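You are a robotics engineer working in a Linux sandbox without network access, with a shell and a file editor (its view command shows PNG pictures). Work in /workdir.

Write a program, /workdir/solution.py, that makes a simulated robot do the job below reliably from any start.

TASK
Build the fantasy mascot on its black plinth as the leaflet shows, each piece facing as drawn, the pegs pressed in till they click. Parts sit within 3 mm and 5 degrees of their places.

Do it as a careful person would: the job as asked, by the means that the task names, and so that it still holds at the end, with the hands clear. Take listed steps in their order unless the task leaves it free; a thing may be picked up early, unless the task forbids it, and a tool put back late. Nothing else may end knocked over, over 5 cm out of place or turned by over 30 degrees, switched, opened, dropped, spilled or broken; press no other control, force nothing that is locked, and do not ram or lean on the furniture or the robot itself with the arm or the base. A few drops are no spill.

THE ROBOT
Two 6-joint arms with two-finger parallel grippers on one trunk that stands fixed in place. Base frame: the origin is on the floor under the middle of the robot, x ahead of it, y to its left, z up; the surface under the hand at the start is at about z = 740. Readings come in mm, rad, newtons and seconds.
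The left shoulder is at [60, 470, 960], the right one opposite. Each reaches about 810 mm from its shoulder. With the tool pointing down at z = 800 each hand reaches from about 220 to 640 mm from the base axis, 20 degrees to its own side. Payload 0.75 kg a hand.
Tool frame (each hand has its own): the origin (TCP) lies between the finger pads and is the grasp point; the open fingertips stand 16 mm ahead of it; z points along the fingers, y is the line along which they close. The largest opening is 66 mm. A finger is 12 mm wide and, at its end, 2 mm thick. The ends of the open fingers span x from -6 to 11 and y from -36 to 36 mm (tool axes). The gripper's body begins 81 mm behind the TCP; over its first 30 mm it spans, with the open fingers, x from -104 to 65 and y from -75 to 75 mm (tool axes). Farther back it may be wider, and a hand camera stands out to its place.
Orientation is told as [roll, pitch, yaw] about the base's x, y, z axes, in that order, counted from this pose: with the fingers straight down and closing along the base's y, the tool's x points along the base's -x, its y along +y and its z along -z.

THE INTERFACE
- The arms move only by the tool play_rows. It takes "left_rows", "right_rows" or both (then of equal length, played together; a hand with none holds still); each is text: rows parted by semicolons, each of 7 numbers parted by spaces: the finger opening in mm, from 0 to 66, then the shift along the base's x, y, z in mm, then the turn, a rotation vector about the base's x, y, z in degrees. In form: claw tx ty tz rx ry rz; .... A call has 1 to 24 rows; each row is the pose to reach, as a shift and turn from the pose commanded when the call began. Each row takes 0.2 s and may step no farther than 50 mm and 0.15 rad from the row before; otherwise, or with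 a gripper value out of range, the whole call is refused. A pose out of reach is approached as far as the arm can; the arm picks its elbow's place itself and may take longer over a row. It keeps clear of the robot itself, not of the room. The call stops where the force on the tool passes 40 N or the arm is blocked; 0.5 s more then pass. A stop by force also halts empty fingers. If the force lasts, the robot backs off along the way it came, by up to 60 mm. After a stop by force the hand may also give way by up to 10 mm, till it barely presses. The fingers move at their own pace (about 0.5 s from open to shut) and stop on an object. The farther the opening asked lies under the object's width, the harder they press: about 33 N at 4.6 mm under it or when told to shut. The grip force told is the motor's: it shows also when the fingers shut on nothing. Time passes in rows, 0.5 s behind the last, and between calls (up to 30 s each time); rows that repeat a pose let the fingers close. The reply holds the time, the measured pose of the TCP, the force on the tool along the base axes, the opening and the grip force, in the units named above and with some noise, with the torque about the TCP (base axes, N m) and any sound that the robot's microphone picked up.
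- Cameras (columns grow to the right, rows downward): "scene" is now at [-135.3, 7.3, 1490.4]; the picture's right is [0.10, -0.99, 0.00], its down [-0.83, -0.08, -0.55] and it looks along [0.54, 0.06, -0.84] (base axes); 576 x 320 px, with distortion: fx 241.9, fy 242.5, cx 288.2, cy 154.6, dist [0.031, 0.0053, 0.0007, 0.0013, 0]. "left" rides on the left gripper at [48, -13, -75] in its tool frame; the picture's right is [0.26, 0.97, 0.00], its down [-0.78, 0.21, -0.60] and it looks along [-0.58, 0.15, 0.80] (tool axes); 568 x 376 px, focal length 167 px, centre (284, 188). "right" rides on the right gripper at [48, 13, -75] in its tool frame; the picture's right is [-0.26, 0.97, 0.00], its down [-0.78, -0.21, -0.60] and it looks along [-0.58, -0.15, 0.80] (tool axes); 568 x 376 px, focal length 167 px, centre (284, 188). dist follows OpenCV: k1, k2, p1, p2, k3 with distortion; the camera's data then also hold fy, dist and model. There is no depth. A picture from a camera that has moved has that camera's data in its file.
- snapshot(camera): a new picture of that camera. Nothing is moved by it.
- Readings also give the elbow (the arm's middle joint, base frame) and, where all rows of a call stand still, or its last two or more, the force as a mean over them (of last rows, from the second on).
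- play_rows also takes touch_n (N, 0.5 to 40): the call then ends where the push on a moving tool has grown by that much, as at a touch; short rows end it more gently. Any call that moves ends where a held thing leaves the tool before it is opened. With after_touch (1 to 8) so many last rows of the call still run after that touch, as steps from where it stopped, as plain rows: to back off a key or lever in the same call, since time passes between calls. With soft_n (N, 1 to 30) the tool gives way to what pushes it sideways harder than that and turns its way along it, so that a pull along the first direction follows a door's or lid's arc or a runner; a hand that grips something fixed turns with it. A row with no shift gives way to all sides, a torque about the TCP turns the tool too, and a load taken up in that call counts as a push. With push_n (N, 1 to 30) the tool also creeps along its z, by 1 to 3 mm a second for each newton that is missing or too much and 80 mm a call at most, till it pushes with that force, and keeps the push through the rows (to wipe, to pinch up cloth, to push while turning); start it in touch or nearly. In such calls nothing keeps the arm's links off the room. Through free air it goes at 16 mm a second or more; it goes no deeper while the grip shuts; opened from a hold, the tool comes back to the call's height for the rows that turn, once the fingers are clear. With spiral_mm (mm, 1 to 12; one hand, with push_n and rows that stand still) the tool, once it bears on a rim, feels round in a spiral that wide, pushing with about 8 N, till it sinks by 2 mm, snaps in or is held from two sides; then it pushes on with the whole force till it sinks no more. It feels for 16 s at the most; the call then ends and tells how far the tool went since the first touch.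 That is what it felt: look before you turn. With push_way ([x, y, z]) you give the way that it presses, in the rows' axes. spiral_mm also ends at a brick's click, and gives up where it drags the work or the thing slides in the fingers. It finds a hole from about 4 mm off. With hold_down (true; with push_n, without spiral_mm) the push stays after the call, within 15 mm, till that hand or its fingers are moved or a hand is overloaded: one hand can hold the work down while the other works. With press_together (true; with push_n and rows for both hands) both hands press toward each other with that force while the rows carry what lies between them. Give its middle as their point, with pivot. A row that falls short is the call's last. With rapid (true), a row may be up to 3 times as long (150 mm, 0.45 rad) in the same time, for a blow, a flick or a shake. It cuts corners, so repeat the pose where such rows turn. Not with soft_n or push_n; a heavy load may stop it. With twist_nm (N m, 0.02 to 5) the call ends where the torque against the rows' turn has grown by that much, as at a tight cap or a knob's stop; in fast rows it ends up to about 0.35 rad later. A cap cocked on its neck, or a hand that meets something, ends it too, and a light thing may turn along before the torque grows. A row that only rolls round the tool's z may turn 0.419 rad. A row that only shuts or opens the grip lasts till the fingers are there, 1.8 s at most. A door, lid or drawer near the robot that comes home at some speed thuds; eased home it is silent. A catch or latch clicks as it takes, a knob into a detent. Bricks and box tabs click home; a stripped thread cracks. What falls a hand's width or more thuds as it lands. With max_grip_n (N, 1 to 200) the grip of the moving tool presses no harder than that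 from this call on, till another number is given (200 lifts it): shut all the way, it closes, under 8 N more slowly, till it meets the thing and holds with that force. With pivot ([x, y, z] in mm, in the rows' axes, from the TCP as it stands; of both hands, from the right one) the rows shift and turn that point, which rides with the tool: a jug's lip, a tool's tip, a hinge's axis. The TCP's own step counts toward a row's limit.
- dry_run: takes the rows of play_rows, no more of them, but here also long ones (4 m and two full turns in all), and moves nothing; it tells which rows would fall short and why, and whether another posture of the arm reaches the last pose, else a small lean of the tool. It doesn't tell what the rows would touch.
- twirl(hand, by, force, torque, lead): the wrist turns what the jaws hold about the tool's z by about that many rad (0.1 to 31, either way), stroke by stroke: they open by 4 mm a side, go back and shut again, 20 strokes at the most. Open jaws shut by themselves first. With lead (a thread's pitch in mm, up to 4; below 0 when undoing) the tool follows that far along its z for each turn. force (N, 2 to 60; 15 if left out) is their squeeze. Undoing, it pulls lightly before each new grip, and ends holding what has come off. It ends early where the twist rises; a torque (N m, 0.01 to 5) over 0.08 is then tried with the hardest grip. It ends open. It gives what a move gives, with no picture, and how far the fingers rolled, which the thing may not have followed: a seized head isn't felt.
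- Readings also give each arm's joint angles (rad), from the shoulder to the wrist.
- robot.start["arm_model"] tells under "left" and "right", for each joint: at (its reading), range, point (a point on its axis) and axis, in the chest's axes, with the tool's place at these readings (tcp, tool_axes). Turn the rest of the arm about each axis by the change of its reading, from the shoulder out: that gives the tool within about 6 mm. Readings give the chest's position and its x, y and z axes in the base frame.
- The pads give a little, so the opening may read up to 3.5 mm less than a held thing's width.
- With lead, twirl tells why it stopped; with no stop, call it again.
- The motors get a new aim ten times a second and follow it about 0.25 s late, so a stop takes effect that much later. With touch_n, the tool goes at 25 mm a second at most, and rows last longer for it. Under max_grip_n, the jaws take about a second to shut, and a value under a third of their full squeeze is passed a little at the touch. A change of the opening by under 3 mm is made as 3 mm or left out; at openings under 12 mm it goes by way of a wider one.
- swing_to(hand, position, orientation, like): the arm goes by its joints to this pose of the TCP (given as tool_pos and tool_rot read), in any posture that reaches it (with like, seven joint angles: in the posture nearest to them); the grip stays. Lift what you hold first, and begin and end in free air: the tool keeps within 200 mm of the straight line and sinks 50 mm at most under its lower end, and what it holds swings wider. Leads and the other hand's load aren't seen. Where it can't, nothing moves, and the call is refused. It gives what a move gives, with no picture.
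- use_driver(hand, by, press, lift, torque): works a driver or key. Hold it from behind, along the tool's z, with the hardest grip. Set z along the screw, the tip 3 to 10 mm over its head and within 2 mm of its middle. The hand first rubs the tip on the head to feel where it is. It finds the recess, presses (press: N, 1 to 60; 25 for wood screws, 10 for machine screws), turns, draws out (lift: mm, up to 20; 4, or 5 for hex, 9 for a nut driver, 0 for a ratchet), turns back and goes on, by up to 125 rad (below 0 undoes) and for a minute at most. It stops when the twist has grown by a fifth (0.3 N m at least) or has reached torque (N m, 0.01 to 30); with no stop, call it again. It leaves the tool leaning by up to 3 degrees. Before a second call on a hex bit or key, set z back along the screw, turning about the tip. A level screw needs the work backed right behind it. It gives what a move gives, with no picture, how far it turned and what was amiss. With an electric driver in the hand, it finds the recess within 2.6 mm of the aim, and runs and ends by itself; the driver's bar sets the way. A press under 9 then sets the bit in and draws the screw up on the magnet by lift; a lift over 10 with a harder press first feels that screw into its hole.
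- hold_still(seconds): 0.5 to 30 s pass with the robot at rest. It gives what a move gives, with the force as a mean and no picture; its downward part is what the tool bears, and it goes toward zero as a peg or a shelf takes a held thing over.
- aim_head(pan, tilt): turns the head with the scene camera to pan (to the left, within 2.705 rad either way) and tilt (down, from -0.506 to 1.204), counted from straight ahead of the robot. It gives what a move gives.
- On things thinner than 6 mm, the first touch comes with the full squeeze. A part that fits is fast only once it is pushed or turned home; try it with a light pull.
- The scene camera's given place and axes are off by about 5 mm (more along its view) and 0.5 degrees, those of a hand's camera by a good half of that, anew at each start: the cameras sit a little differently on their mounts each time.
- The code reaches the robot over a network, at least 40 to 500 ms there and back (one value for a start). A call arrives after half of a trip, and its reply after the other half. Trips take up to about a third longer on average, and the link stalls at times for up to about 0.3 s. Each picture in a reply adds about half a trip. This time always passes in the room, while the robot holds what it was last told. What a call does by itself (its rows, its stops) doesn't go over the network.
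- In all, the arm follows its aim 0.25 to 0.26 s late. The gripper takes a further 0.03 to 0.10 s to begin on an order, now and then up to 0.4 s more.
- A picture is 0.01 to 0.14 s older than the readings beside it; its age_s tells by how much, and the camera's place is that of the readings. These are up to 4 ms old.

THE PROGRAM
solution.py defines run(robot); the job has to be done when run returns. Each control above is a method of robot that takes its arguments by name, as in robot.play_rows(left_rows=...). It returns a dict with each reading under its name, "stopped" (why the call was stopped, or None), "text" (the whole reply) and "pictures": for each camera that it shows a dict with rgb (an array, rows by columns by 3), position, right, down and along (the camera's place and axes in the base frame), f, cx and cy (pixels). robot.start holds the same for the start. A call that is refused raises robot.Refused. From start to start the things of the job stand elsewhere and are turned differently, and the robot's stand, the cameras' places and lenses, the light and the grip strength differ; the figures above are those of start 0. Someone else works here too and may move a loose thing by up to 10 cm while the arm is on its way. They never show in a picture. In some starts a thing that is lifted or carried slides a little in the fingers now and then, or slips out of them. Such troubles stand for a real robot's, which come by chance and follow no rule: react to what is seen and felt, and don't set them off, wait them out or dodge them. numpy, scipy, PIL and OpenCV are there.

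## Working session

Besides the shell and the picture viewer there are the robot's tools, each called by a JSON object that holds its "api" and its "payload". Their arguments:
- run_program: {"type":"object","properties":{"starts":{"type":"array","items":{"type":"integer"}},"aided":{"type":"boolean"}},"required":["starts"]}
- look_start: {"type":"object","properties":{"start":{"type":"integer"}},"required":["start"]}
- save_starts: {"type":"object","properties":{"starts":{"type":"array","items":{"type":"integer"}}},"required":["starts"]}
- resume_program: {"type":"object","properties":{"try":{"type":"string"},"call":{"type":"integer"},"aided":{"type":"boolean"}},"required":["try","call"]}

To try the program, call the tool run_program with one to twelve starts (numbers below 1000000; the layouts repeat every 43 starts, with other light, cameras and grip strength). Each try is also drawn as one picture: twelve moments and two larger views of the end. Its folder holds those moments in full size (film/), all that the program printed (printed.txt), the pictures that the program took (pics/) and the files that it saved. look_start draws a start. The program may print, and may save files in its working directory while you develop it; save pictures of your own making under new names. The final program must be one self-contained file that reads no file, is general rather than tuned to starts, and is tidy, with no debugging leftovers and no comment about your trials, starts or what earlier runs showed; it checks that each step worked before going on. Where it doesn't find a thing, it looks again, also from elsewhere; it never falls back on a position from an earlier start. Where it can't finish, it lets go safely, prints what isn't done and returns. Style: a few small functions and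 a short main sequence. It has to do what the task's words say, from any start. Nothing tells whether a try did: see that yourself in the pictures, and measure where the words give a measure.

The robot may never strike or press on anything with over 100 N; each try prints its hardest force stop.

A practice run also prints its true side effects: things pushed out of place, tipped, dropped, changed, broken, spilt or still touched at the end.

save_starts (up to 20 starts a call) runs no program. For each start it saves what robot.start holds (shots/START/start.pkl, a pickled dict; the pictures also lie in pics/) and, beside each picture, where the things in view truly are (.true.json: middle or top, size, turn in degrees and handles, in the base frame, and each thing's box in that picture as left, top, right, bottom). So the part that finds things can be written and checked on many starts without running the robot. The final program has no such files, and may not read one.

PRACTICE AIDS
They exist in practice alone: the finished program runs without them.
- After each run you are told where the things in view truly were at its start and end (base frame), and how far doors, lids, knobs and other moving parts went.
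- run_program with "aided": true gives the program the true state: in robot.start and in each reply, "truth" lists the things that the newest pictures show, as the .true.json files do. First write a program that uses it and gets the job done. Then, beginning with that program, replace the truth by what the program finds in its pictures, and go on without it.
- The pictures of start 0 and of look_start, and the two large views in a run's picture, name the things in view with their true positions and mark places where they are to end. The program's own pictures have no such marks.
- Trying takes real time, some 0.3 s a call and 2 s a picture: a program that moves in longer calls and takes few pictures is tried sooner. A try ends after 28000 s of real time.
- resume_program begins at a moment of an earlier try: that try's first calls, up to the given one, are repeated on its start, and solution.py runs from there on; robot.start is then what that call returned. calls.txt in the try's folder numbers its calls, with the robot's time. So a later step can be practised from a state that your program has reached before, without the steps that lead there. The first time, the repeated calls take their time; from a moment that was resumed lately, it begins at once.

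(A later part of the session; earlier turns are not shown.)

```bash
cd /workdir; cat src/n_grasp.py src/o_plan.py src/g_world.py
```

```text
# ---------------------------------------------------------------- ways to hold a piece

PAD_MIDDLE = 4.
# How far from its middle a heavy piece can be held without swinging.
BALANCE = {'body': 14, 'head': 30}


class Grasps(namedtuple('Grasps', 'G width passage wedge cost')):
    """Poses of the tool in a piece's frame, the widths held, the widths that the fingers pass,
    how much the width grows if the fingers slide down, and their drawbacks."""

    def take(self, chosen):
        return Grasps(*(field[chosen] for field in self))

    def plus(self, cost):
        return self._replace(cost=self.cost + cost).take(np.isfinite(cost))

    def varied(self, count):
        """The best grasps, no two of them alike."""
        marks = np.c_[self.G[:, :3, 3] / 7, self.G[:, :3, :3].reshape(-1, 9) / .45]
        order, chosen = np.argsort(self.cost), []
        while len(order) and len(chosen) < count:
            chosen.append(order[0])
            order = order[norm(marks[order] - marks[order[0]]) > 1]
        return self.take(np.array(chosen, int))


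def stations(kind):
    """Frames along a piece and its pegs: z runs along it, y is a line for the fingers to close on."""
    part = part_of(kind)
    rings = skin(part, np.linspace(0, 1, 200)[:, None], np.arange(4) * part['repeats'] / 4)
    line, wide = rings[:, ::2].mean(1), max(rings[100, :2] - rings[100, 2:], key=norm)
    length = np.r_[0, np.cumsum(norm(np.diff(line, axis=0)))]
    frames = []
    for i in np.searchsorted(length, np.arange(4, length[-1] - 4, 3 + length[-1] / 25)):
        along = unit(line[i + 1] - line[i - 1])
        for z in [along] + [UP] * int(.5 < along[2] < .97):
            y = unit(np.cross(z, wide))
            frames += list(pose(np.c_[np.cross(y, z), y, z] @ spin(2, np.arange(12) * np.pi / 12), line[i]))
    for x, y, root, tip, _ in part.get('pegs', ()):
        frames += [pose(spin(2, k * np.pi / 2), [x, y, z]) for k in range(2) for z in np.linspace(root, tip, 9)[4:7]]
    return frames


def pad_spots(margin):
    """Points (x, how far it lies back, z) of a finger's inner face, with a margin round it."""
    z = np.minimum(np.r_[20, 14, 12, 10, 8, 6, 4, 1, -2, -6:-60:-5], 16 + margin)
    x0, x1, back, _ = finger_section(z)
    return np.vstack([np.c_[x0 - margin + (x1 - x0 + 2 * margin) * k, back, z] for k in np.linspace(0, 1, 7)])


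def relief(points, cell, places):
    """How far points stand out along +y and along -y at places (x, z)."""
    size = int(240 / cell)
    u, v = np.clip(points[:, ::2] / cell + size / 2 + .5, 0, size - 1).astype(int).T
    maps = np.full((2, size * size), -9, np.float32)
    for side, image in zip((1, -1), maps):
        np.maximum.at(image, v * size + u, side * points[:, 1].astype(np.float32))
    places = (places / cell + size / 2).astype(np.float32)
    return np.array([cv2.remap(image.reshape(size, size), places, None, cv2.INTER_LINEAR) for image in maps])


@lru_cache
def grasps_of(kind):
    """All grasps in which the pads meet a piece squarely."""
    step = 2. if length_of(kind) > 150 else 1.
    angles, depths = np.array(list(product(np.arange(24) * np.pi / 12, (13, 10.5, 7, 2)))).T
    tools = pose(spin(1, angles)) @ pose(p=np.c_[-PAD_MIDDLE + 0 * depths, 0 * depths, -depths])
    spots = np.array([pad_spots(margin) for margin in (0, 2.5, -2.5, 0)])
    places, found = apply(tools, spots.reshape(-1, 3))[..., ::2], []
    for frame in stations(kind):
        slid = places - np.outer(np.repeat([0, 0, 0, 5], spots.shape[1]), frame[2, :3:2])
        heights = relief(apply(inv(frame), cloud(kind, step)[0]), 1.3 * step, slid).reshape(2, len(tools), 4, -1)
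        pad = heights[:, :, 0] - spots[0, :, 1]
        reach, outer, inner, below = np.moveaxis((heights - spots[..., 1]).max(3), 2, 0)
        shares = np.maximum(pad - reach[..., None] + .4, 0)
        touch = shares @ spots[0] / shares.sum(2, keepdims=True)
        width, middle = reach.sum(0), (reach[0] - reach[1]) / 2
        passage = 2 * np.maximum(heights[0, :, :2].max((1, 2)) - middle, heights[1, :, :2].max((1, 2)) + middle)
        cost = (np.maximum(outer - reach, 0) ** 2).sum(0) + (np.maximum(width - inner.sum(0), 0) / .7) ** 2
        cost += (norm(touch[0] - touch[1]) / (2 + width / 8)) ** 2 + (np.maximum(8 - width, 0) / 3) ** 2
        cost += (np.maximum(np.abs(touch[..., 2].mean(0) - 3) - 4, 0) / 7) ** 2
        wedge = (below.sum(0) - width) / 5
        G = frame @ tools @ pose(p=np.outer(middle, [0, 1, 0]))
        found.append([a[(cost < 3) & (passage < 62)] for a in (G, width, passage, wedge, cost)])
    grasps = join(*found)
    tips = apply(inv(grasps.G), hull_of(kind)[::3] + middle_of(kind))
    grasps = grasps.take(~((tips[..., 2] < -60) & (np.abs(tips[..., 0]) < 70)).any(1))
    lever = norm(apply(inv(grasps.G), middle_of(kind))[:, ::2] - [PAD_MIDDLE, 3]) / BALANCE.get(kind, np.inf)
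    grasps = grasps.plus(np.where(lever < 2.5, lever ** 2, np.inf))
    flipped = grasps._replace(G=grasps.G @ pose(spin(2, np.pi), [2 * PAD_MIDDLE, 0, 0]))
    return join(grasps, flipped)
# ---------------------------------------------------------------- planning the way of a piece

BACK, RISE, HAND_OVER = 42., 30., 2.5
PLAYS = np.array([8., 5.5, 3.])
Seat = namedtuple('Seat', 'kind host place')
# The leaflet's steps: each piece with the one that it sits on, and its place on that.
SEATS = [Seat(*row) for row in (
    *[(kind, 'plinth', (x, y, 0)) for kind, x in (('front leg', -44), ('hind leg', 42)) for y in (-17, 17)],
    ('body', 'plinth', (.5, 0, 87.1)),
    *[('spine', 'body', (-29.5 + 19 * k, 0, z)) for k, z in enumerate((34.6, 37.4, 39, 39.6, 36.3))],
    ('tail', 'body', (66.5, 0, 29.7)), ('flame', 'tail', (23.9, 0, 64.7)),
    ('neck', 'body', (-57.5, 0, 30.7)), ('head', 'neck', (-28.1, 0, 58.6)),
    ('left horn', 'head', (5.5, -10, 23)), ('right horn', 'head', (5.5, 10, 23)),
    ('left ear', 'head', (29.3, -12, 23.7)), ('right ear', 'head', (29.3, 12, 23.7)),
    ('left wing', 'body', (-20, -17, 32.4)), ('right wing', 'body', (-20, 17, 32.4)))]
# Where a piece's joint lies in its own frame, if not at the origin.
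JOINTS = {'body': (0, 0, -28.6), 'head': (16.4, 0, -18.8)}
# Where the fingertips may press on top of a piece.
SPOTS = {'body': [(-44, 0), (42, 0), (0, 0)], 'head': [(16.4, 0)]}


def host_of(world, seat):
    return next(thing for thing in world.things if thing.kind == seat.host)


def goal_of(world, seat):
    return host_of(world, seat).T @ shift(*seat.place)


def short_of(value, plenty, least, scale):
    """The drawback of a value that is less than plenty; infinite under the least."""
    return np.where(value >= least, (np.maximum(plenty - value, 0) / scale) ** 2, np.inf)


def strain(arm, grasps, T, floor=TABLE):
    """The drawback of the postures in which an arm comes to a piece at T, holds it and raises it."""
    tools = T @ grasps.G
    q = joints_for(arm.side, np.array([tools, tools @ shift(z=-BACK), shift(z=RISE) @ tools]))
    tips = tools[:, 2] @ [PAD_MIDDLE, 0, 16, 1] - np.abs(tools[:, 2, :2] * np.c_[6 + 0 * grasps.width, grasps.passage / 2 + 6]).sum(1)
    return short_of(slack(q).min(0), .25, 0, .15) + short_of(tips - floor, 1.5, -3, 1.5)


def crowding(obstacles, arm, grasps, T, floor=None):
    """The drawback of the lack of room round a hand at a piece, and the best opening to come or go with.

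    At a piece that lies on a floor, the fingers want more play and may brush the neighbours.
    """
    care, least, floor = (1, -3.5, floor) if floor else (.3, 0, TABLE)
    tools = T @ grasps.G
    lane = tools @ pose(p=np.outer([0, -12, -BACK], UP))[:, None]
    openings = np.clip(grasps.passage + 2 * PLAYS[:, None], 12, 66)
    shut = obstacles.gaps(placed(pose(p=np.outer([0, RISE / 2], UP))[:, None] @ tools, padded_hand(grasps.width)), 5, floor - 7)
    gaps = np.array([obstacles.gaps(placed(lane, padded_hand(opening)), 5, floor - 7).min(0) for opening in openings])
    costs = short_of(np.minimum(gaps, shut.min(0)), 5, least, 2.8) + care * short_of(openings - grasps.passage, 16, 0, 9)
    q = joints_for(arm.side, lane[::2])
    rest = np.minimum(obstacles.gaps(forearm_balls(arm.side, q), 25), 4 * trunk_gap(arm, q)).min(0)
    return costs.min(0) + short_of(rest, 25, 5, 20), openings[costs.argmin(0), np.arange(len(tools))]


def leverage(kind, grasps):
    """The drawback of pressing a piece in from beside its joint, from far above it, or where the fingers slide."""
    lever = apply(grasps.G, np.array([PAD_MIDDLE, 0, 8])) - JOINTS.get(kind, 0)
    return (norm(lever[:, :2]) / (35 if kind == 'body' else 12)) ** 2 + (lever[:, 2] / 70) ** 2 + (
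        np.clip(.15 - grasps.wedge, 0, .4) / .2) ** 2


def seatable(obstacles, arm, kind, grasps, goal, count):
    """Those grasps in which an arm can seat a piece, with the drawbacks of that added."""
    grasps = grasps.plus(strain(arm, grasps, goal) + leverage(kind, grasps)).varied(count)
    return grasps.plus(crowding(obstacles, arm, grasps, goal)[0]) if len(grasps.cost) else grasps


def clash(givers, takers):
    """For each pair of grasps, the drawback of both hands holding the piece at once."""
    def fingers(grasps):
        spans = [placed(grasps.G, hand_balls(opening)) for opening in (grasps.width, grasps.passage + 10)]
        return np.concatenate([spans[0], spans[1][:, :-len(PALM)]], 1).astype(np.float32)
    facing = givers.G[:, :3, 2] @ takers.G[:, :3, 2].T
    gaps, others = np.full(facing.shape, -1.), fingers(takers)
    for i, balls in enumerate(fingers(givers)):
        chosen = others[facing[i] < .5]
        between = cdist(chosen.reshape(-1, 4)[:, :3], balls[:, :3]) - balls[:, 3]
        gaps[i, facing[i] < .5] = (between.min(1).reshape(chosen.shape[:2]) - chosen[..., 3]).min(1)
    return short_of(gaps, 6, 1, 3.5) + short_of(-facing, 0, -.5, .5)


def takers(obstacles, arm, kind, goal, hand_overs):
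    """The grasps with which an arm may take over a piece, with the drawbacks of all that follows."""
    grasps = grasps_of(kind)
    found = seatable(obstacles, arm, kind, grasps, goal, 250).varied(40)
    if hand_overs > 1:
        found = join(found, passed_on(grasps.varied(150), takers(obstacles, arm.other, kind, goal, 1)).varied(40))
    return found.plus(np.full(len(found.cost), HAND_OVER))


def passed_on(grasps, following):
    return grasps.plus((clash(grasps, following) + following.cost).min(1, initial=np.inf))


def join(*lists):
    return Grasps(*(np.concatenate(fields) for fields in zip(*lists)))


def floor_of(thing):
    """The table's height at a piece."""
    low = thing.points()[:, 2].min()
    return low if low < TABLE + 3 else TABLE


def unlike(grasps, tried):
    """The grasps with a drawback for being like ones that were tried."""
    return grasps.plus(sum(np.exp(-norm(grasps.G[:, :3, 3] - G[:3, 3]) ** 2 / 200 - norm(grasps.G[:, :3, 2] - G[:3, 2]) ** 2)
                           * 3 * (grasps.G[:, :3, 1] @ G[:3, 1]) ** 2 for G in tried) + 0 * grasps.cost)


def plan_picks(world, thing, goal, tried=()):
    """Ways to pick a piece up, each as its drawback, the arm and the grasp."""
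    obstacles, floor, plans = Obstacles(world, [thing]), floor_of(thing), []
    for hand_overs, arm in product((0, 1, 2), world.arms):
        if min([plan[0] for plan in plans], default=np.inf) < hand_overs * HAND_OVER + 1.5:
            break
        grasps = unlike(grasps_of(thing.kind), tried)
        grasps = grasps.plus(strain(arm, grasps, thing.T, floor))
        if hand_overs == 0:
            grasps = seatable(obstacles, arm, thing.kind, grasps, goal, 200)
        grasps = grasps.varied(200)
        if len(grasps.cost):
            grasps = grasps.plus(crowding(obstacles, arm, grasps, thing.T, floor)[0]).varied(30)
        if hand_overs and len(grasps.cost):
            grasps = passed_on(grasps, takers(obstacles, arm.other, thing.kind, goal, hand_overs))
        plans += [(grasps.cost[i], arm, grasps.take([i]), hand_overs) for i in np.argsort(grasps.cost)[:4]]
    return sorted(plans, key=lambda plan: plan[0])
# ---------------------------------------------------------------- what is where

TABLE, DECK = 740., 762.
# Sections of a finger: z, x from, x to, y from, y to (y counts from half the opening).
FINGER = np.array([[16, -2, 10, 0, 2], [0, -4.5, 12, 1, 8.5], [-38, -16, 20, 6, 22], [-47, -20, 23, 7, 25.5],
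                   [-57, -22, 25, 7.5, 25.5], [-62, -20, 20, 8, 30], [-75, -20, 20, 8, 30]])
FINGER_Z = np.array([15, 12.5, 9.5, 6, 2, -3, -9, -16, -24, -33, -43, -53, -66])
# The rest of a hand as balls: x, y, z, radius.
PALM = np.array([[0, y, -92, 26] for y in range(-57, 58, 19)] + [[46, y, -90, 22] for y in (-13, 13)]
                + [[-35, 0, -115, 26], [-55, 0, -112, 26], [0, 0, -130, 38], [0, 0, -165, 38], [0, 0, -200, 38]]
                + [[x, y, z, 19] for x in (-68, -88) for y in (-9, 9) for z in (-97, -117)], float)


def finger_section(z):
    return [np.interp(-z, -FINGER[:, 0], column) for column in FINGER.T[1:]]


def finger_balls():
    x0, x1, y0, y1 = finger_section(FINGER_Z)
    r = (y1 - y0) / 2
    return np.vstack([np.c_[x0 + r + (x1 - x0 - 2 * r) * k, y0 + r, FINGER_Z, r] for k in np.linspace(0, 1, 3)])


def hand_balls(opening):
    """Balls that fill a hand, in the tool's frame, for one opening or many."""
    fingers = finger_balls() + np.multiply.outer(opening, [[0, .5, 0, 0]])
    return np.concatenate([fingers, fingers * [1, -1, 1, 1], np.broadcast_to(PALM, np.shape(opening) + PALM.shape)], -2)


def hand_solids(opening):
    """Corners of the convex blocks that a hand hides things behind."""
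    levels = (17, 11, 5, -2, -12, -24, -38, -47, -57, -75)
    sections = []
    for z in levels:
        x0, x1, y0, y1 = finger_section(z)
        rim = (17 - z) / 25
        sections.append(box((x0 - rim, x1 + rim), np.array([y0 - rim / 2, y1 + rim]) + opening / 2, [z]))
    slices = [np.vstack(pair) * [1, side, 1] for pair in zip(sections, sections[1:]) for side in (1, -1)]
    return slices + [box((-22, 22), (-77, 77), (-72, -112)), box((-106, -20), (-28, 28), (-80, -135)),
                     box((-35, 35), (-35, 35), (-112, -220)), box((22, 67), (-30, 30), (-72, -110))]


class Thing:
    def __init__(self, kind, T):
        self.kind, self.T, self.seated = kind, T, False

    def points(self, step=2.):
        return apply(self.T, cloud(self.kind, step)[0])

    @property
    def middle(self):
        points = self.points(4.)
        return (points.min(0) + points.max(0)) / 2


class World:
    """The arms, the pieces with the plinth first, and the outlines of the racks and of the leaflet."""

    def __init__(self, robot):
        self.robot, self.clicks = robot, 0
        left, right = self.arms = [Arm(self, name) for name in SIDES]
        left.other, right.other = right, left
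        self.things, self.racks, self.leaflet, self.clutter = [], [], None, np.zeros((0, 3))
        self.greys = {name: [] for name in ('scene', *SIDES)}
        self.extent = np.array([[400., -300], [450, 300]])

    def call(self, control, **arguments):
        """Works one of the robot's controls, and takes note of the readings and the sounds."""
        reply = getattr(self.robot, control)(**arguments)
        self.clicks += str(reply.get('heard')).count('snap')
        for arm in self.arms:
            arm.note(reply)
        return reply

    def widen(self, places):
        """Takes note that the table reaches to these places."""
        places = np.r_[self.extent, places[:, :2]]
        self.extent = np.array([places.min(0), places.max(0)])

    @property
    def plinth(self):
        return self.things[0]

    def decks(self):
        """Corners of the tops of the plinth and of the racks."""
        return self.racks + [apply(thing.T, [[-105, -55, 0], [105, -55, 0], [105, 55, 0], [-105, 55, 0]])
                             for thing in self.things[:1]]

    def blocks(self):
        """The plinth and the racks as the planes round them."""
        return [planes_of(np.r_[top, top - 100 * UP]) for top in self.decks()]
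```

```bash
cd /workdir; cat src/d_compare.py src/h_view.py; cat dev.py
```

```text
# ---------------------------------------------------------------- comparing models with pictures


def blur(image, sigma):
    return cv2.GaussianBlur(image, (0, 0), sigma, borderType=cv2.BORDER_REPLICATE)


def grow(image, size):
    return cv2.dilate(image, np.ones((size, size)))


def shrink(image, size):
    return cv2.erode(image, np.ones((size, size)))


def splat(points, normals, f, centre, shape):
    """Sparse matrix that spreads the visible points over the pixels, and which points these are."""
    h, w = shape
    z = np.maximum(points[:, 2], 1)
    area = -np.einsum('ij,ij->i', points, normals) * f * f / z ** 3
    u, v = points[:, 0] / z * f + centre[0], points[:, 1] / z * f + centre[1]
    i = np.flatnonzero((area > 0) & (z > 10) & (u > 0) & (u < w - 1) & (v > 0) & (v < h - 1))
    pixel = (v[i] + .5).astype(int) * w + (u[i] + .5).astype(int)
    nearest = np.full(h * w, 1e9, np.float32)
    np.minimum.at(nearest, pixel, z[i])
    i = i[z[i] < nearest[pixel] + 1.5 + 3 * z[i] / f]
    (a, u), (b, v) = np.modf(u[i]), np.modf(v[i])
    shares = np.stack([(1 - a) * (1 - b), a * (1 - b), (1 - a) * b, a * b], 1) * area[i, None]
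    pixels = (v * w + u).astype(np.int32)[:, None] + np.array([0, 1, w, w + 1], np.int32)
    return csc_matrix((shares.ravel(), pixels.ravel(), np.arange(len(i) + 1) * 4), (h * w, len(i))), i


def render(model, points, normals, f, centre, shape):
    """Colours, cover, depth and normals of a model."""
    spread, i = splat(points, normals, f, centre, shape)
    sums = spread @ np.c_[model[2][i], unit(normals[i]), points[i, 2], np.ones(len(i), np.float32)]
    sums = sums.reshape(*shape, 8).astype(np.float32)
    cover = np.minimum(sums[..., 7], 1)
    cover[shrink((cover > .3).astype(np.uint8), 3) > 0] = 1
    means = sums[..., :6] / (sums[..., 7:] + 1e-6)
    depth = np.maximum(blur(sums[..., 6], 1.5) / (blur(sums[..., 7], 1.5) + 1e-9), 10)
    return means[..., :3] * cover[..., None], cover, depth, means[..., 3:]


def shaded(colours, normals, seen, inside):
    """The model's colours, lit from the side that suits the picture."""
    terms = np.dstack([normals, np.ones(inside.shape, np.float32)])
    A = (colours[inside, :, None] * terms[inside, None]).reshape(-1, 4)
    ridge = np.diag([.01, .01, .01, 1e-6]) * (A[:, 3] @ A[:, 3] + 1)
    shade = terms @ np.linalg.solve(A.T @ A + ridge, A.T @ seen[inside].ravel()).astype(np.float32)
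    return colours * np.maximum(shade / (np.median(shade[inside]) + 1e-3), .3)[..., None]


def backdrop(image, cover):
    """What lies behind a piece, carried in from the dull pixels round it."""
    top = image.max(2)
    trust = (grow(cover, 3) < .05) * (.01 + np.exp(-((top - image.min(2)) / (top + 10) / .35) ** 2))
    both = np.dstack([image * trust[..., None], trust]).astype(np.float32)
    both = blur(both, 1.5) + .01 * blur(both, 4)
    return both[..., :3] / (both[..., 3:] + 1e-12)


def light(colours, seen, trust):
    """The model's colours in the shading and the colour cast of the picture."""
    shade = blur((seen * colours).sum(2) * trust, 3) / (blur((colours ** 2).sum(2) * trust, 3) + 1e-3)
    inside = trust > .5
    usual = max(np.median(shade[inside]), .25)
    lit = np.clip(shade, .4 * usual, 2 * usual)[..., None] * colours
    a, b = lit[inside], seen[inside]
    ridge = np.eye(3) * (a * a).sum() * .015
    return lit @ np.linalg.solve(a.T @ a + ridge, a.T @ b + ridge).astype(np.float32)


def pattern_match(expected, seen, inside):
    """Correlation of the fine pattern of two pictures within an area."""
    both = np.dstack([expected, seen, np.ones_like(inside)]) * inside[..., None]
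    smooth = blur(both, 2.5)
    fine = (both - smooth * (inside / (smooth[..., 6] + 1e-3))[..., None]).reshape(-1, 7)
    a, b = fine[:, :3].ravel(), fine[:, 3:6].ravel()
    return a @ b / np.sqrt((a @ a) * (b @ b) + 1e-3)


def compare(view, front, model, T, scale, outline=True):
    """Normal equations for a step of the pose T (in the camera's frame), the misfit and the pixel count."""
    R, place = T[:3, :3].astype(np.float32), T[:3, 3].astype(np.float32)
    points = model[0] @ R.T + place
    image = view.level(scale)
    front = front[scale // 2::scale, scale // 2::scale]
    f, centre = view.f / scale, view.centre / scale - .5
    uv = points[::7, :2] / np.maximum(points[::7, 2:], 10) * f + centre
    low = np.maximum(uv.min(0).astype(int) - 6, 0)
    high = np.minimum(uv.max(0).astype(int) + 7, image.shape[1::-1])
    if (high - low).min() < 10:
        return None
    window = np.s_[low[1]:high[1], low[0]:high[0]]
    image, front, centre = image[window], front[window], centre - low
    colours, cover, depth, normals = render(model, points, model[1] @ R.T, f, centre, front.shape)
    gaudy = grow(vivid(image) * (front < 1e4) * (cover < .3), 5) > 0
    free = (front > depth - 1.5) & (outline & ~gaudy | (shrink(cover, 3 if outline else 5) > .99))
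    free[:3] = free[-3:] = free[:, :3] = free[:, -3:] = False
    if (cover * free > .9).sum() < 15:
        return None
    behind = backdrop(image, cover)
    colours = shaded(colours, normals, image, cover * free > .9)
    colours, cover, image = blur(colours, .7), blur(cover, .7), blur(image, .7)
    behind *= (1 - cover)[..., None]
    expected = light(colours, image - behind, cover * free) + behind
    level = blur(expected.mean(2), 2)[..., None] + 20
    residual = (image - expected) / level
    y, x = np.nonzero((cover > .03) & free)
    error = blur((residual ** 2).sum(2) * free, 1)[y, x]
    usual = np.median(error) + 2e-3
    trust = .35 / np.sqrt(usual + error / 3)
    gx, gy = (cv2.Sobel(expected + image, -1, *d, ksize=1)[y, x] / 4 / level[y, x] for d in ((1, 0), (0, 1)))
    ray = np.c_[(x - centre[0]) / f, (y - centre[1]) / f, np.ones(len(x))]
    z = depth[y, x]
    slope = np.stack([gx, gy, -gx * ray[:, :1] - gy * ray[:, 1:2]], 2) * (f / z * trust)[:, None, None] @ R
    J = -np.concatenate([slope, np.cross(((ray * z[:, None] - place) @ R)[:, None], slope)], 2).reshape(-1, 6)
    r = (residual[y, x] * trust[:, None]).ravel()
    if getattr(view, 'hook', 0): return view.hook(locals())  # DEV
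    inside = ((cover > .9) & free).astype(np.float32)
    view.old = np.sqrt(np.minimum(error, 1).mean())  # DEV
    return J.T @ J, J.T @ r, 1 - pattern_match(expected / level, image / level, inside), inside.sum()
# ---------------------------------------------------------------- pictures

Fit = namedtuple('Fit', 'misfit pixels covariance frames')


class View:
    """A picture with the table's colour made grey, and the camera's pose."""

    def __init__(self, world, name, picture):
        self.world, self.f = world, picture['f']
        self.centre = np.array([picture['cx'], picture['cy']])
        self.image = picture['rgb']
        axes = Rotation.from_matrix(np.array([picture[k] for k in ('right', 'down', 'along')]).T).as_matrix()
        self.C = pose(axes, picture['position'])
        self.arm = next((arm for arm in world.arms if arm.name == name), None)
        if self.arm:
            self.arm.note_pose(self.C @ inv(lens(self.arm.side)))
            self.reading = self.arm.reading
            self.hands = [(arm, arm.reading, arm.opening) for arm in world.arms]
            self.recalibrate()
        else:
            K = np.array([[self.f, 0, self.centre[0]], [0, picture.get('fy', self.f), self.centre[1]], [0, 0, 1]])
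            self.image = cv2.undistort(self.image, K, np.array(picture.get('dist', np.zeros(5))))
        pixels = self.image[:150:3, ::3].reshape(-1, 3).astype(float)
        top = pixels.max(1)
        dull = (top - pixels.min(1) < .3 * top) & (top > 70) & (top < 245)
        greys = world.greys[name]
        if len(greys) < 15 and (dull.mean() > .3 or not greys):
            greys.append(np.median(pixels[dull], 0))
        self.gain = (150 / np.median(greys, 0)).astype(np.float32)

    def recalibrate(self):
        self.tool = chain(self.arm.side, self.reading + self.arm.offset)[0]
        self.C = self.tool @ self.arm.lens

    @lru_cache(maxsize=16)
    def level(self, scale):
        image = self.image if scale == 1 else cv2.resize(self.image, None, fx=1 / scale, fy=1 / scale,
                                                         interpolation=cv2.INTER_AREA)
        return image * self.gain

    def project(self, points):
        """Pixel places and depths of points in the base frame."""
        X = apply(inv(self.C), points)
        return X[..., :2] / np.maximum(X[..., 2:], 3) * self.f + self.centre - .5, X[..., 2]

    def sample(self, image, points, outside=0):
        """An image's values where a 2D array of points shows."""
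        uv = self.project(points)[0].astype(np.float32)
        return cv2.remap(image, uv, None, cv2.INTER_LINEAR, borderValue=[outside] * 4)

    def fill(self, image, corners, value):
        """Paints where the convex solid with these corners shows."""
        uv, depth = self.project(corners)
        if depth.max() > 5:
            cv2.fillConvexPoly(image, cv2.convexHull(np.clip(uv, -9000, 9000).round().astype(np.int32)), float(value))

    def front(self, without=()):
        """For each pixel, the depth of the nearest thing that is known to be there."""
        front = np.full(self.image.shape[:2], 1e4, np.float32)
        solids = []
        for arm, reading, opening in self.hands if self.arm else ():
            tool = chain(arm.side, reading + arm.offset)[0]
            solids += [apply(tool, solid) for solid in hand_solids(opening)[:-3 if arm is self.arm else None]]
        for depth, solid in sorted(((self.project(s)[1].mean(), s) for s in solids), key=lambda pair: -pair[0]):
            if depth > 0:
                self.fill(front, solid, depth - 4)
        rows, columns = np.ogrid[:front.shape[0], :front.shape[1]]
        a, b, c = self.C[2, :3]
        fall = -(a * (columns + .5 - self.centre[0]) + b * (rows + .5 - self.centre[1])) / self.f - c
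        decks = np.zeros(front.shape, np.uint8)
        for corners in self.world.decks():
            self.fill(decks, corners, 1)
        depth = (self.C[2, 3] - DECK + 2) / np.maximum(fall, 1e-3)
        front = np.where(decks > 0, np.minimum(front, depth), front).astype(np.float32)
        if self.arm:
            front[self.blacks() > 0] = 0
        for thing in self.world.things[1:]:
            if thing not in without:
                self.cover(front, thing)
        return front

    def blacks(self):
        """Where large black things other than the plinth show: parts of the robot."""
        red, green, blue = cv2.split(blur(self.level(1), 1))
        top = cv2.max(cv2.max(red, green), blue)
        black = ((top < 62) & (top - cv2.min(cv2.min(red, green), blue) < 14)).astype(np.uint8)
        self.fill(black, apply(self.world.plinth.T, box((-150, 150), (-100, 100), (0, -22))), 0)
        return grow(shrink(black, 13), 9)

    def step(self, thing, pixels):
        """The spacing of a model's points at which they lie about so many pixels apart."""
        depth = np.sort(self.project(apply(thing.T, cloud(thing.kind, 4.)[0][::9]))[1])
        depth = max(depth[len(depth) // 5], 45)
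        return float(2 ** (np.round(2 * np.log2(depth / self.f * pixels)) / 2))

    def cover(self, front, thing):
        h, w = front.shape
        uv, depth = self.project(thing.points(4.))
        if not ((depth > 10) & (np.abs(uv - [w / 2, h / 2]) < [w / 2, h / 2]).all(1)).any():
            return
        uv, depth = self.project(thing.points(min(self.step(thing, 2), 4.)))
        u, v = uv.round().astype(int).T
        i = (depth > 10) & (u >= 0) & (u < w) & (v >= 0) & (v < h)
        nearest = np.full(h * w, 1e4, np.float32)
        np.minimum.at(nearest, v[i] * w + u[i], depth[i])
        np.minimum(front, shrink(nearest.reshape(h, w), 4), out=front)


def snapshot(world, name):
    return View(world, name, world.robot.snapshot(camera=name)['pictures'][name])


def doubt_depth(kind, T, H, g):
    """Normal equations for the pose T that allow for an error of the distance, as one picture tells it poorly."""
    ray = np.r_[apply(T, middle_of(kind)) @ T[:3, :3], 0, 0, 0] * .6 / length_of(kind)
    along = H @ ray / (1 + ray @ H @ ray)
    return H - np.outer(along, H @ ray), g - along * (ray @ g)


def fit(groups, views, spread, grains=(2, 2, 1, 1, 1), sway=(1., .005), hidden=None):
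    """Moves groups of things, each as one, till they match the views.

    spread (mm, rad) tells for each group how far off it may be, sway the same for the cameras;
    grains are the sizes of a pixel, round by round.
    Returns for each group its misfit and the information on its pose, taken at its first thing.
    """
    n = len(groups)
    frames = [group[0].T @ shift(*middle_of(group[0].kind)) for group in groups]
    priors = block_diag(*[weight(*s) for s in spread], *[weight(*s) for s in np.broadcast_to(sway, (len(views), 2))])
    fronts = {(view, thing): hidden[v] if hidden else view.front([thing])
              for v, view in enumerate(views) for group in groups for thing in group}
    total, cameras = np.zeros(len(priors)), [view.C for view in views]
    for grain in grains:
        H, g, sums = priors.copy(), -priors @ total, np.zeros((n, 2))
        for (k, group), (v, view) in product(enumerate(groups), enumerate(views)):
            for thing in group:
                T = inv(cameras[v]) @ thing.T
                level = int(np.clip(grain * view.f / max(apply(T, middle_of(thing.kind))[2], 40) + .3, 1, 4))
                model = cloud(thing.kind, view.step(thing, .65 * level))
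                found = compare(view, fronts[view, thing], model, T, level, thing.kind != 'plinth')
                if found:
                    J = np.zeros((6, len(priors)))
                    J[:, 6 * k:6 * k + 6] = adjoint(inv(thing.T) @ frames[k])
                    J[:, 6 * (n + v):6 * (n + v) + 6] = -adjoint(inv(T))
                    normal, pull = doubt_depth(thing.kind, T, *found[:2])
                    H, g = H + J.T @ normal @ J, g + J.T @ pull
                    sums[k] += found[2] * found[3], found[3]
        step = 1.3 * np.linalg.solve(H, g)
        total += step
        moves = step_pose(step.reshape(-1, 6))
        for k, group in enumerate(groups):
            for thing in group:
                thing.T = frames[k] @ moves[k] @ inv(frames[k]) @ thing.T
            frames[k] = frames[k] @ moves[k]
        cameras = [C @ move for C, move in zip(cameras, moves[n:])]
    return Fit(np.where(sums[:, 1] > 0, sums[:, 0] / np.maximum(sums[:, 1], 1), 1), sums[:, 1], inv(H), frames)
import glob,pickle,sys,time,os
for _f in sorted(glob.glob(os.environ.get('SRC','/workdir/src')+'/[a-y]_*.py')): exec(compile(open(_f).read(),_f,'exec'))
def show(im,f='a'): cv2.imwrite(f'/workdir/v/{f}.png',np.ascontiguousarray(np.clip(im,0,255).astype(np.uint8)[...,::-1]))
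def sheet(ims,n):
    ims=list(ims); ims+=[ims[0]*0]*(-len(ims)%n); return np.vstack([np.hstack(ims[i:i+n]) for i in range(0,len(ims),n)])
def crop(im,c,r,out):
    s=out/(2*r); M=np.array([[s,0,out/2-s*c[0]],[0,s,out/2-s*c[1]]]); return cv2.warpAffine(im,M,(out,out),flags=cv2.INTER_CUBIC)
np.set_printoptions(precision=3,suppress=True,linewidth=170)
LOG=[];MOVES=[];VIEWS=[]
def say(*a):
    with open('say.txt','a') as f: print('[%.0f %.0f]'%(CLOCK[0],time.process_time()),*a,file=f)
CLOCK=[0,0]
def note_move(arm,way,still): MOVES.append((arm.name,np.array(way),arm.aim,arm.q,arm.offset,arm.trim,still,arm.load and arm.load.kind,CLOCK[0]))
_snapshot=snapshot
def snapshot(world,name):
    v=_snapshot(world,name);v.call=CLOCK[1];VIEWS.append(v);del VIEWS[:-40];return v
class Spy:
    def __init__(s,r): s.r=r;s.start=r.start;s.Refused=r.Refused
    def __getattr__(s,n):
        def call(**k):
            o=getattr(s.r,n)(**k);CLOCK[1]+=1
            if 't' in o: CLOCK[0]=o['t']
            odd=[l for l in o.get('text','').split('\n') if l and not l.startswith(('t:','left_','right_','chest','stops so far','head pan','left joints','right joints'))]
            odd=[l for l in odd if n!='snapshot' or 'heard' in l]
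            if odd and n!='dry_run': say('   TEXT',CLOCK[1],n,odd)
            return o
        return call
def dump(obj,name):
    w=obj[0];r=w.robot;w.robot=None
    import io
    class P(pickle.Pickler):
        def persistent_id(s,o): return o.__name__ if isinstance(o,type) and globals().get(o.__name__) is o and o.__module__==__name__ else None
    with open(name,'wb') as f: P(f).dump(obj)
    w.robot=r
def undump(name):
    class U(pickle.Unpickler):
        def persistent_load(s,n): return globals()[n]
    o=U(open(name,'rb')).load();w=o[0]
    if not hasattr(w,'extent'):
        w.extent=np.array([[400.,-300],[450,300]]);w.widen(np.vstack(w.decks()+[t.middle for t in w.things]));w.clicks=0
        for a in w.arms: a.world=w
    return o
NAME={'front leg':'front leg','big hind leg':'hind leg','ruffed neck':'neck','curved tail':'tail','tail flame':'flame','back spine':'spine','mascot head':'head','mascot body':'body','mascot plinth':'plinth'}
def describe(t):
    p=cloud(t.kind,2.)[0];c=apply(t.T,(p.min(0)+p.max(0))/2)
    return '%s %s yaw %.0f tilt %.0f low %.1f'%(t.kind,c.round(1),np.degrees(np.arctan2(t.T[1,0],t.T[0,0])),np.degrees(np.arccos(np.clip(t.T[2,2],-1,1))),t.points()[:,2].min())
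def overlay(v,t,size=200,pad=1.):
    v.hook=lambda L:(L['image'],L['expected']*(.5+.5*L['free'][...,None]));o=compare(v,v.front([t]),cloud(t.kind,v.step(t,.6)),inv(v.C)@t.T,1,t.kind!='plinth');v.hook=None
    if o is None: return [np.zeros((size,size,3),np.uint8)]*2
    h,w=o[0].shape[:2];return [crop(np.clip(a*1.3,0,255).astype(np.uint8),(w/2,h/2),max(h,w)/2*pad,size) for a in o[:2]]
def change(A,B):
    d=step_of(inv(A)@B);return '%s mm %s deg'%(d[:3].round(1),np.degrees(d[3:]).round(1))
def ncalls(run): return int([l for l in open(f'/workdir/runs/{run}/calls.txt') if l.strip()][-1].split()[0].strip(':.'))
def revive(path,robot):
    w=undump(path)[0];w.robot=Spy(robot)
    for a in w.arms: a.astray=False;a.note(robot.start)
    return w
def shots(views,things,name,size=260):
    ims=[]
    for v in views:
        ims.append(cv2.resize(v.image,(size*568//376,size)))
        for t in things: ims+=overlay(v,t,size)
    n=len(ims)//len(views);im=np.vstack([np.hstack(ims[i:i+n]) for i in range(0,len(ims),n)]);cv2.imwrite(name+'.png',np.ascontiguousarray(im[...,::-1]))
def topmap(w,s=1.):
    im=np.full((int(560*s),int(1300*s),3),200,np.uint8)
    P=lambda p:np.stack([(650-p[...,1])*s,(720-p[...,0])*s],-1).astype(np.int32)
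    for d in w.decks(): cv2.fillConvexPoly(im,P(d),(150,130,100))
    cv2.polylines(im,[P(leaflet_corners(w.leaflet)[[0,1,5,4]])],True,(0,0,0))
    pts=np.vstack([t.points(1.) for t in w.things]);col=np.vstack([cloud(t.kind,1.)[2] for t in w.things]);o=np.argsort(pts[:,2])
    u=P(pts[o]);ok=(u>=0).all(1)&(u<im.shape[1::-1]).all(1);im[u[ok,1],u[ok,0]]=col[o][ok]
    u=P(w.clutter);ok=(u>=0).all(1)&(u<im.shape[1::-1]).all(1);im[u[ok,1],u[ok,0]]=(255,0,0)
    return im
def tell(g): return 'cost %.1f at %s z %s y %s w %.0f p %.0f wedge %.2f'%(g.cost[0],apply(g.G[0],np.array([4,0,10.])).round(0),g.G[0,:3,2].round(2),g.G[0,:3,1].round(2),g.width[0],g.passage[0],g.wedge[0])
def report(w,thing,seat,missing):
    hosts=hosts_of(w,seat);keep=[t.T for t in [thing]+hosts]
    r=fit([[thing],hosts],both_views(w),[(2,.05),(2,.01)],(1.4,1,1,.7,.7))
    say('SEATED' if missing>=0 else 'NO SNAP %d'%missing,seat.kind,r.misfit,r.pixels,change(goal_of(w,seat),thing.T),(inv(hosts[0].T)@thing.T)[:3,3].round(1))
    for t,T in zip([thing]+hosts,keep): t.T=T
def underside(w,arm):
    t=arm.load;n=3000
    R=spin(2,RANDOM.uniform(-3.2,3.2,n))@turn(RANDOM.normal(size=(n,3))*(.3 if t.kind in('body','head') else 1))@arm.tool[:3,:3]
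    T=pose(R,[400,60*arm.side,1040]);q=joints_for(arm.side,T);down=-(T@arm.grip)[:,:3,2]
    best=q[np.argmax(np.minimum(slack(q),.2)*10+down@[0,-arm.side*.8,0])]
    make_room(w,arm,best);travel(w,arm,best,still=True);o=arm.other;old=[];out=[]
    for k in range(4):
        q,sight=viewpoints(Obstacles(w,[],[arm]),o,apply(t.T,joint_of(t.kind)),(100,150),-1.3,30000)
        c=-4*sight@t.T[:3,2]+sum(5*np.maximum(.5-norm(sight-s),0) for s in old);i=np.argmin(c);old.append(sight[i])
        travel(w,o,q[i],still=True);V=both_views(w);fit_load(arm,V);out.append((V,t.T))
    dump((w,out),'under_%s.pkl'%t.kind);travel(w,o,home(o))
def trouble_dump(w,e):
    import traceback
    say('TROUBLE',CLOCK[1],e,[f.name for f in traceback.extract_tb(e.__traceback__)]);dump((w,MOVES[-40:],VIEWS[-14:]),'trouble_%d.pkl'%CLOCK[1])
def full(robot):
    try: run(robot)
    finally:
        if VIEWS: dump((VIEWS[-1].world,MOVES,VIEWS),'state.pkl')
def dots(v,things,colour=(0,255,0)):
    im=np.clip(v.level(1)*1.3,0,255).astype(np.uint8).copy()
    for t in things:
        uv,z=v.project(t.points(3.)[::3]);u=uv.round().astype(int);ok=(z>10)&(u>=0).all(1)&(u<im.shape[1::-1]).all(1);im[u[ok,1],u[ok,0]]=colour
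    return im
```

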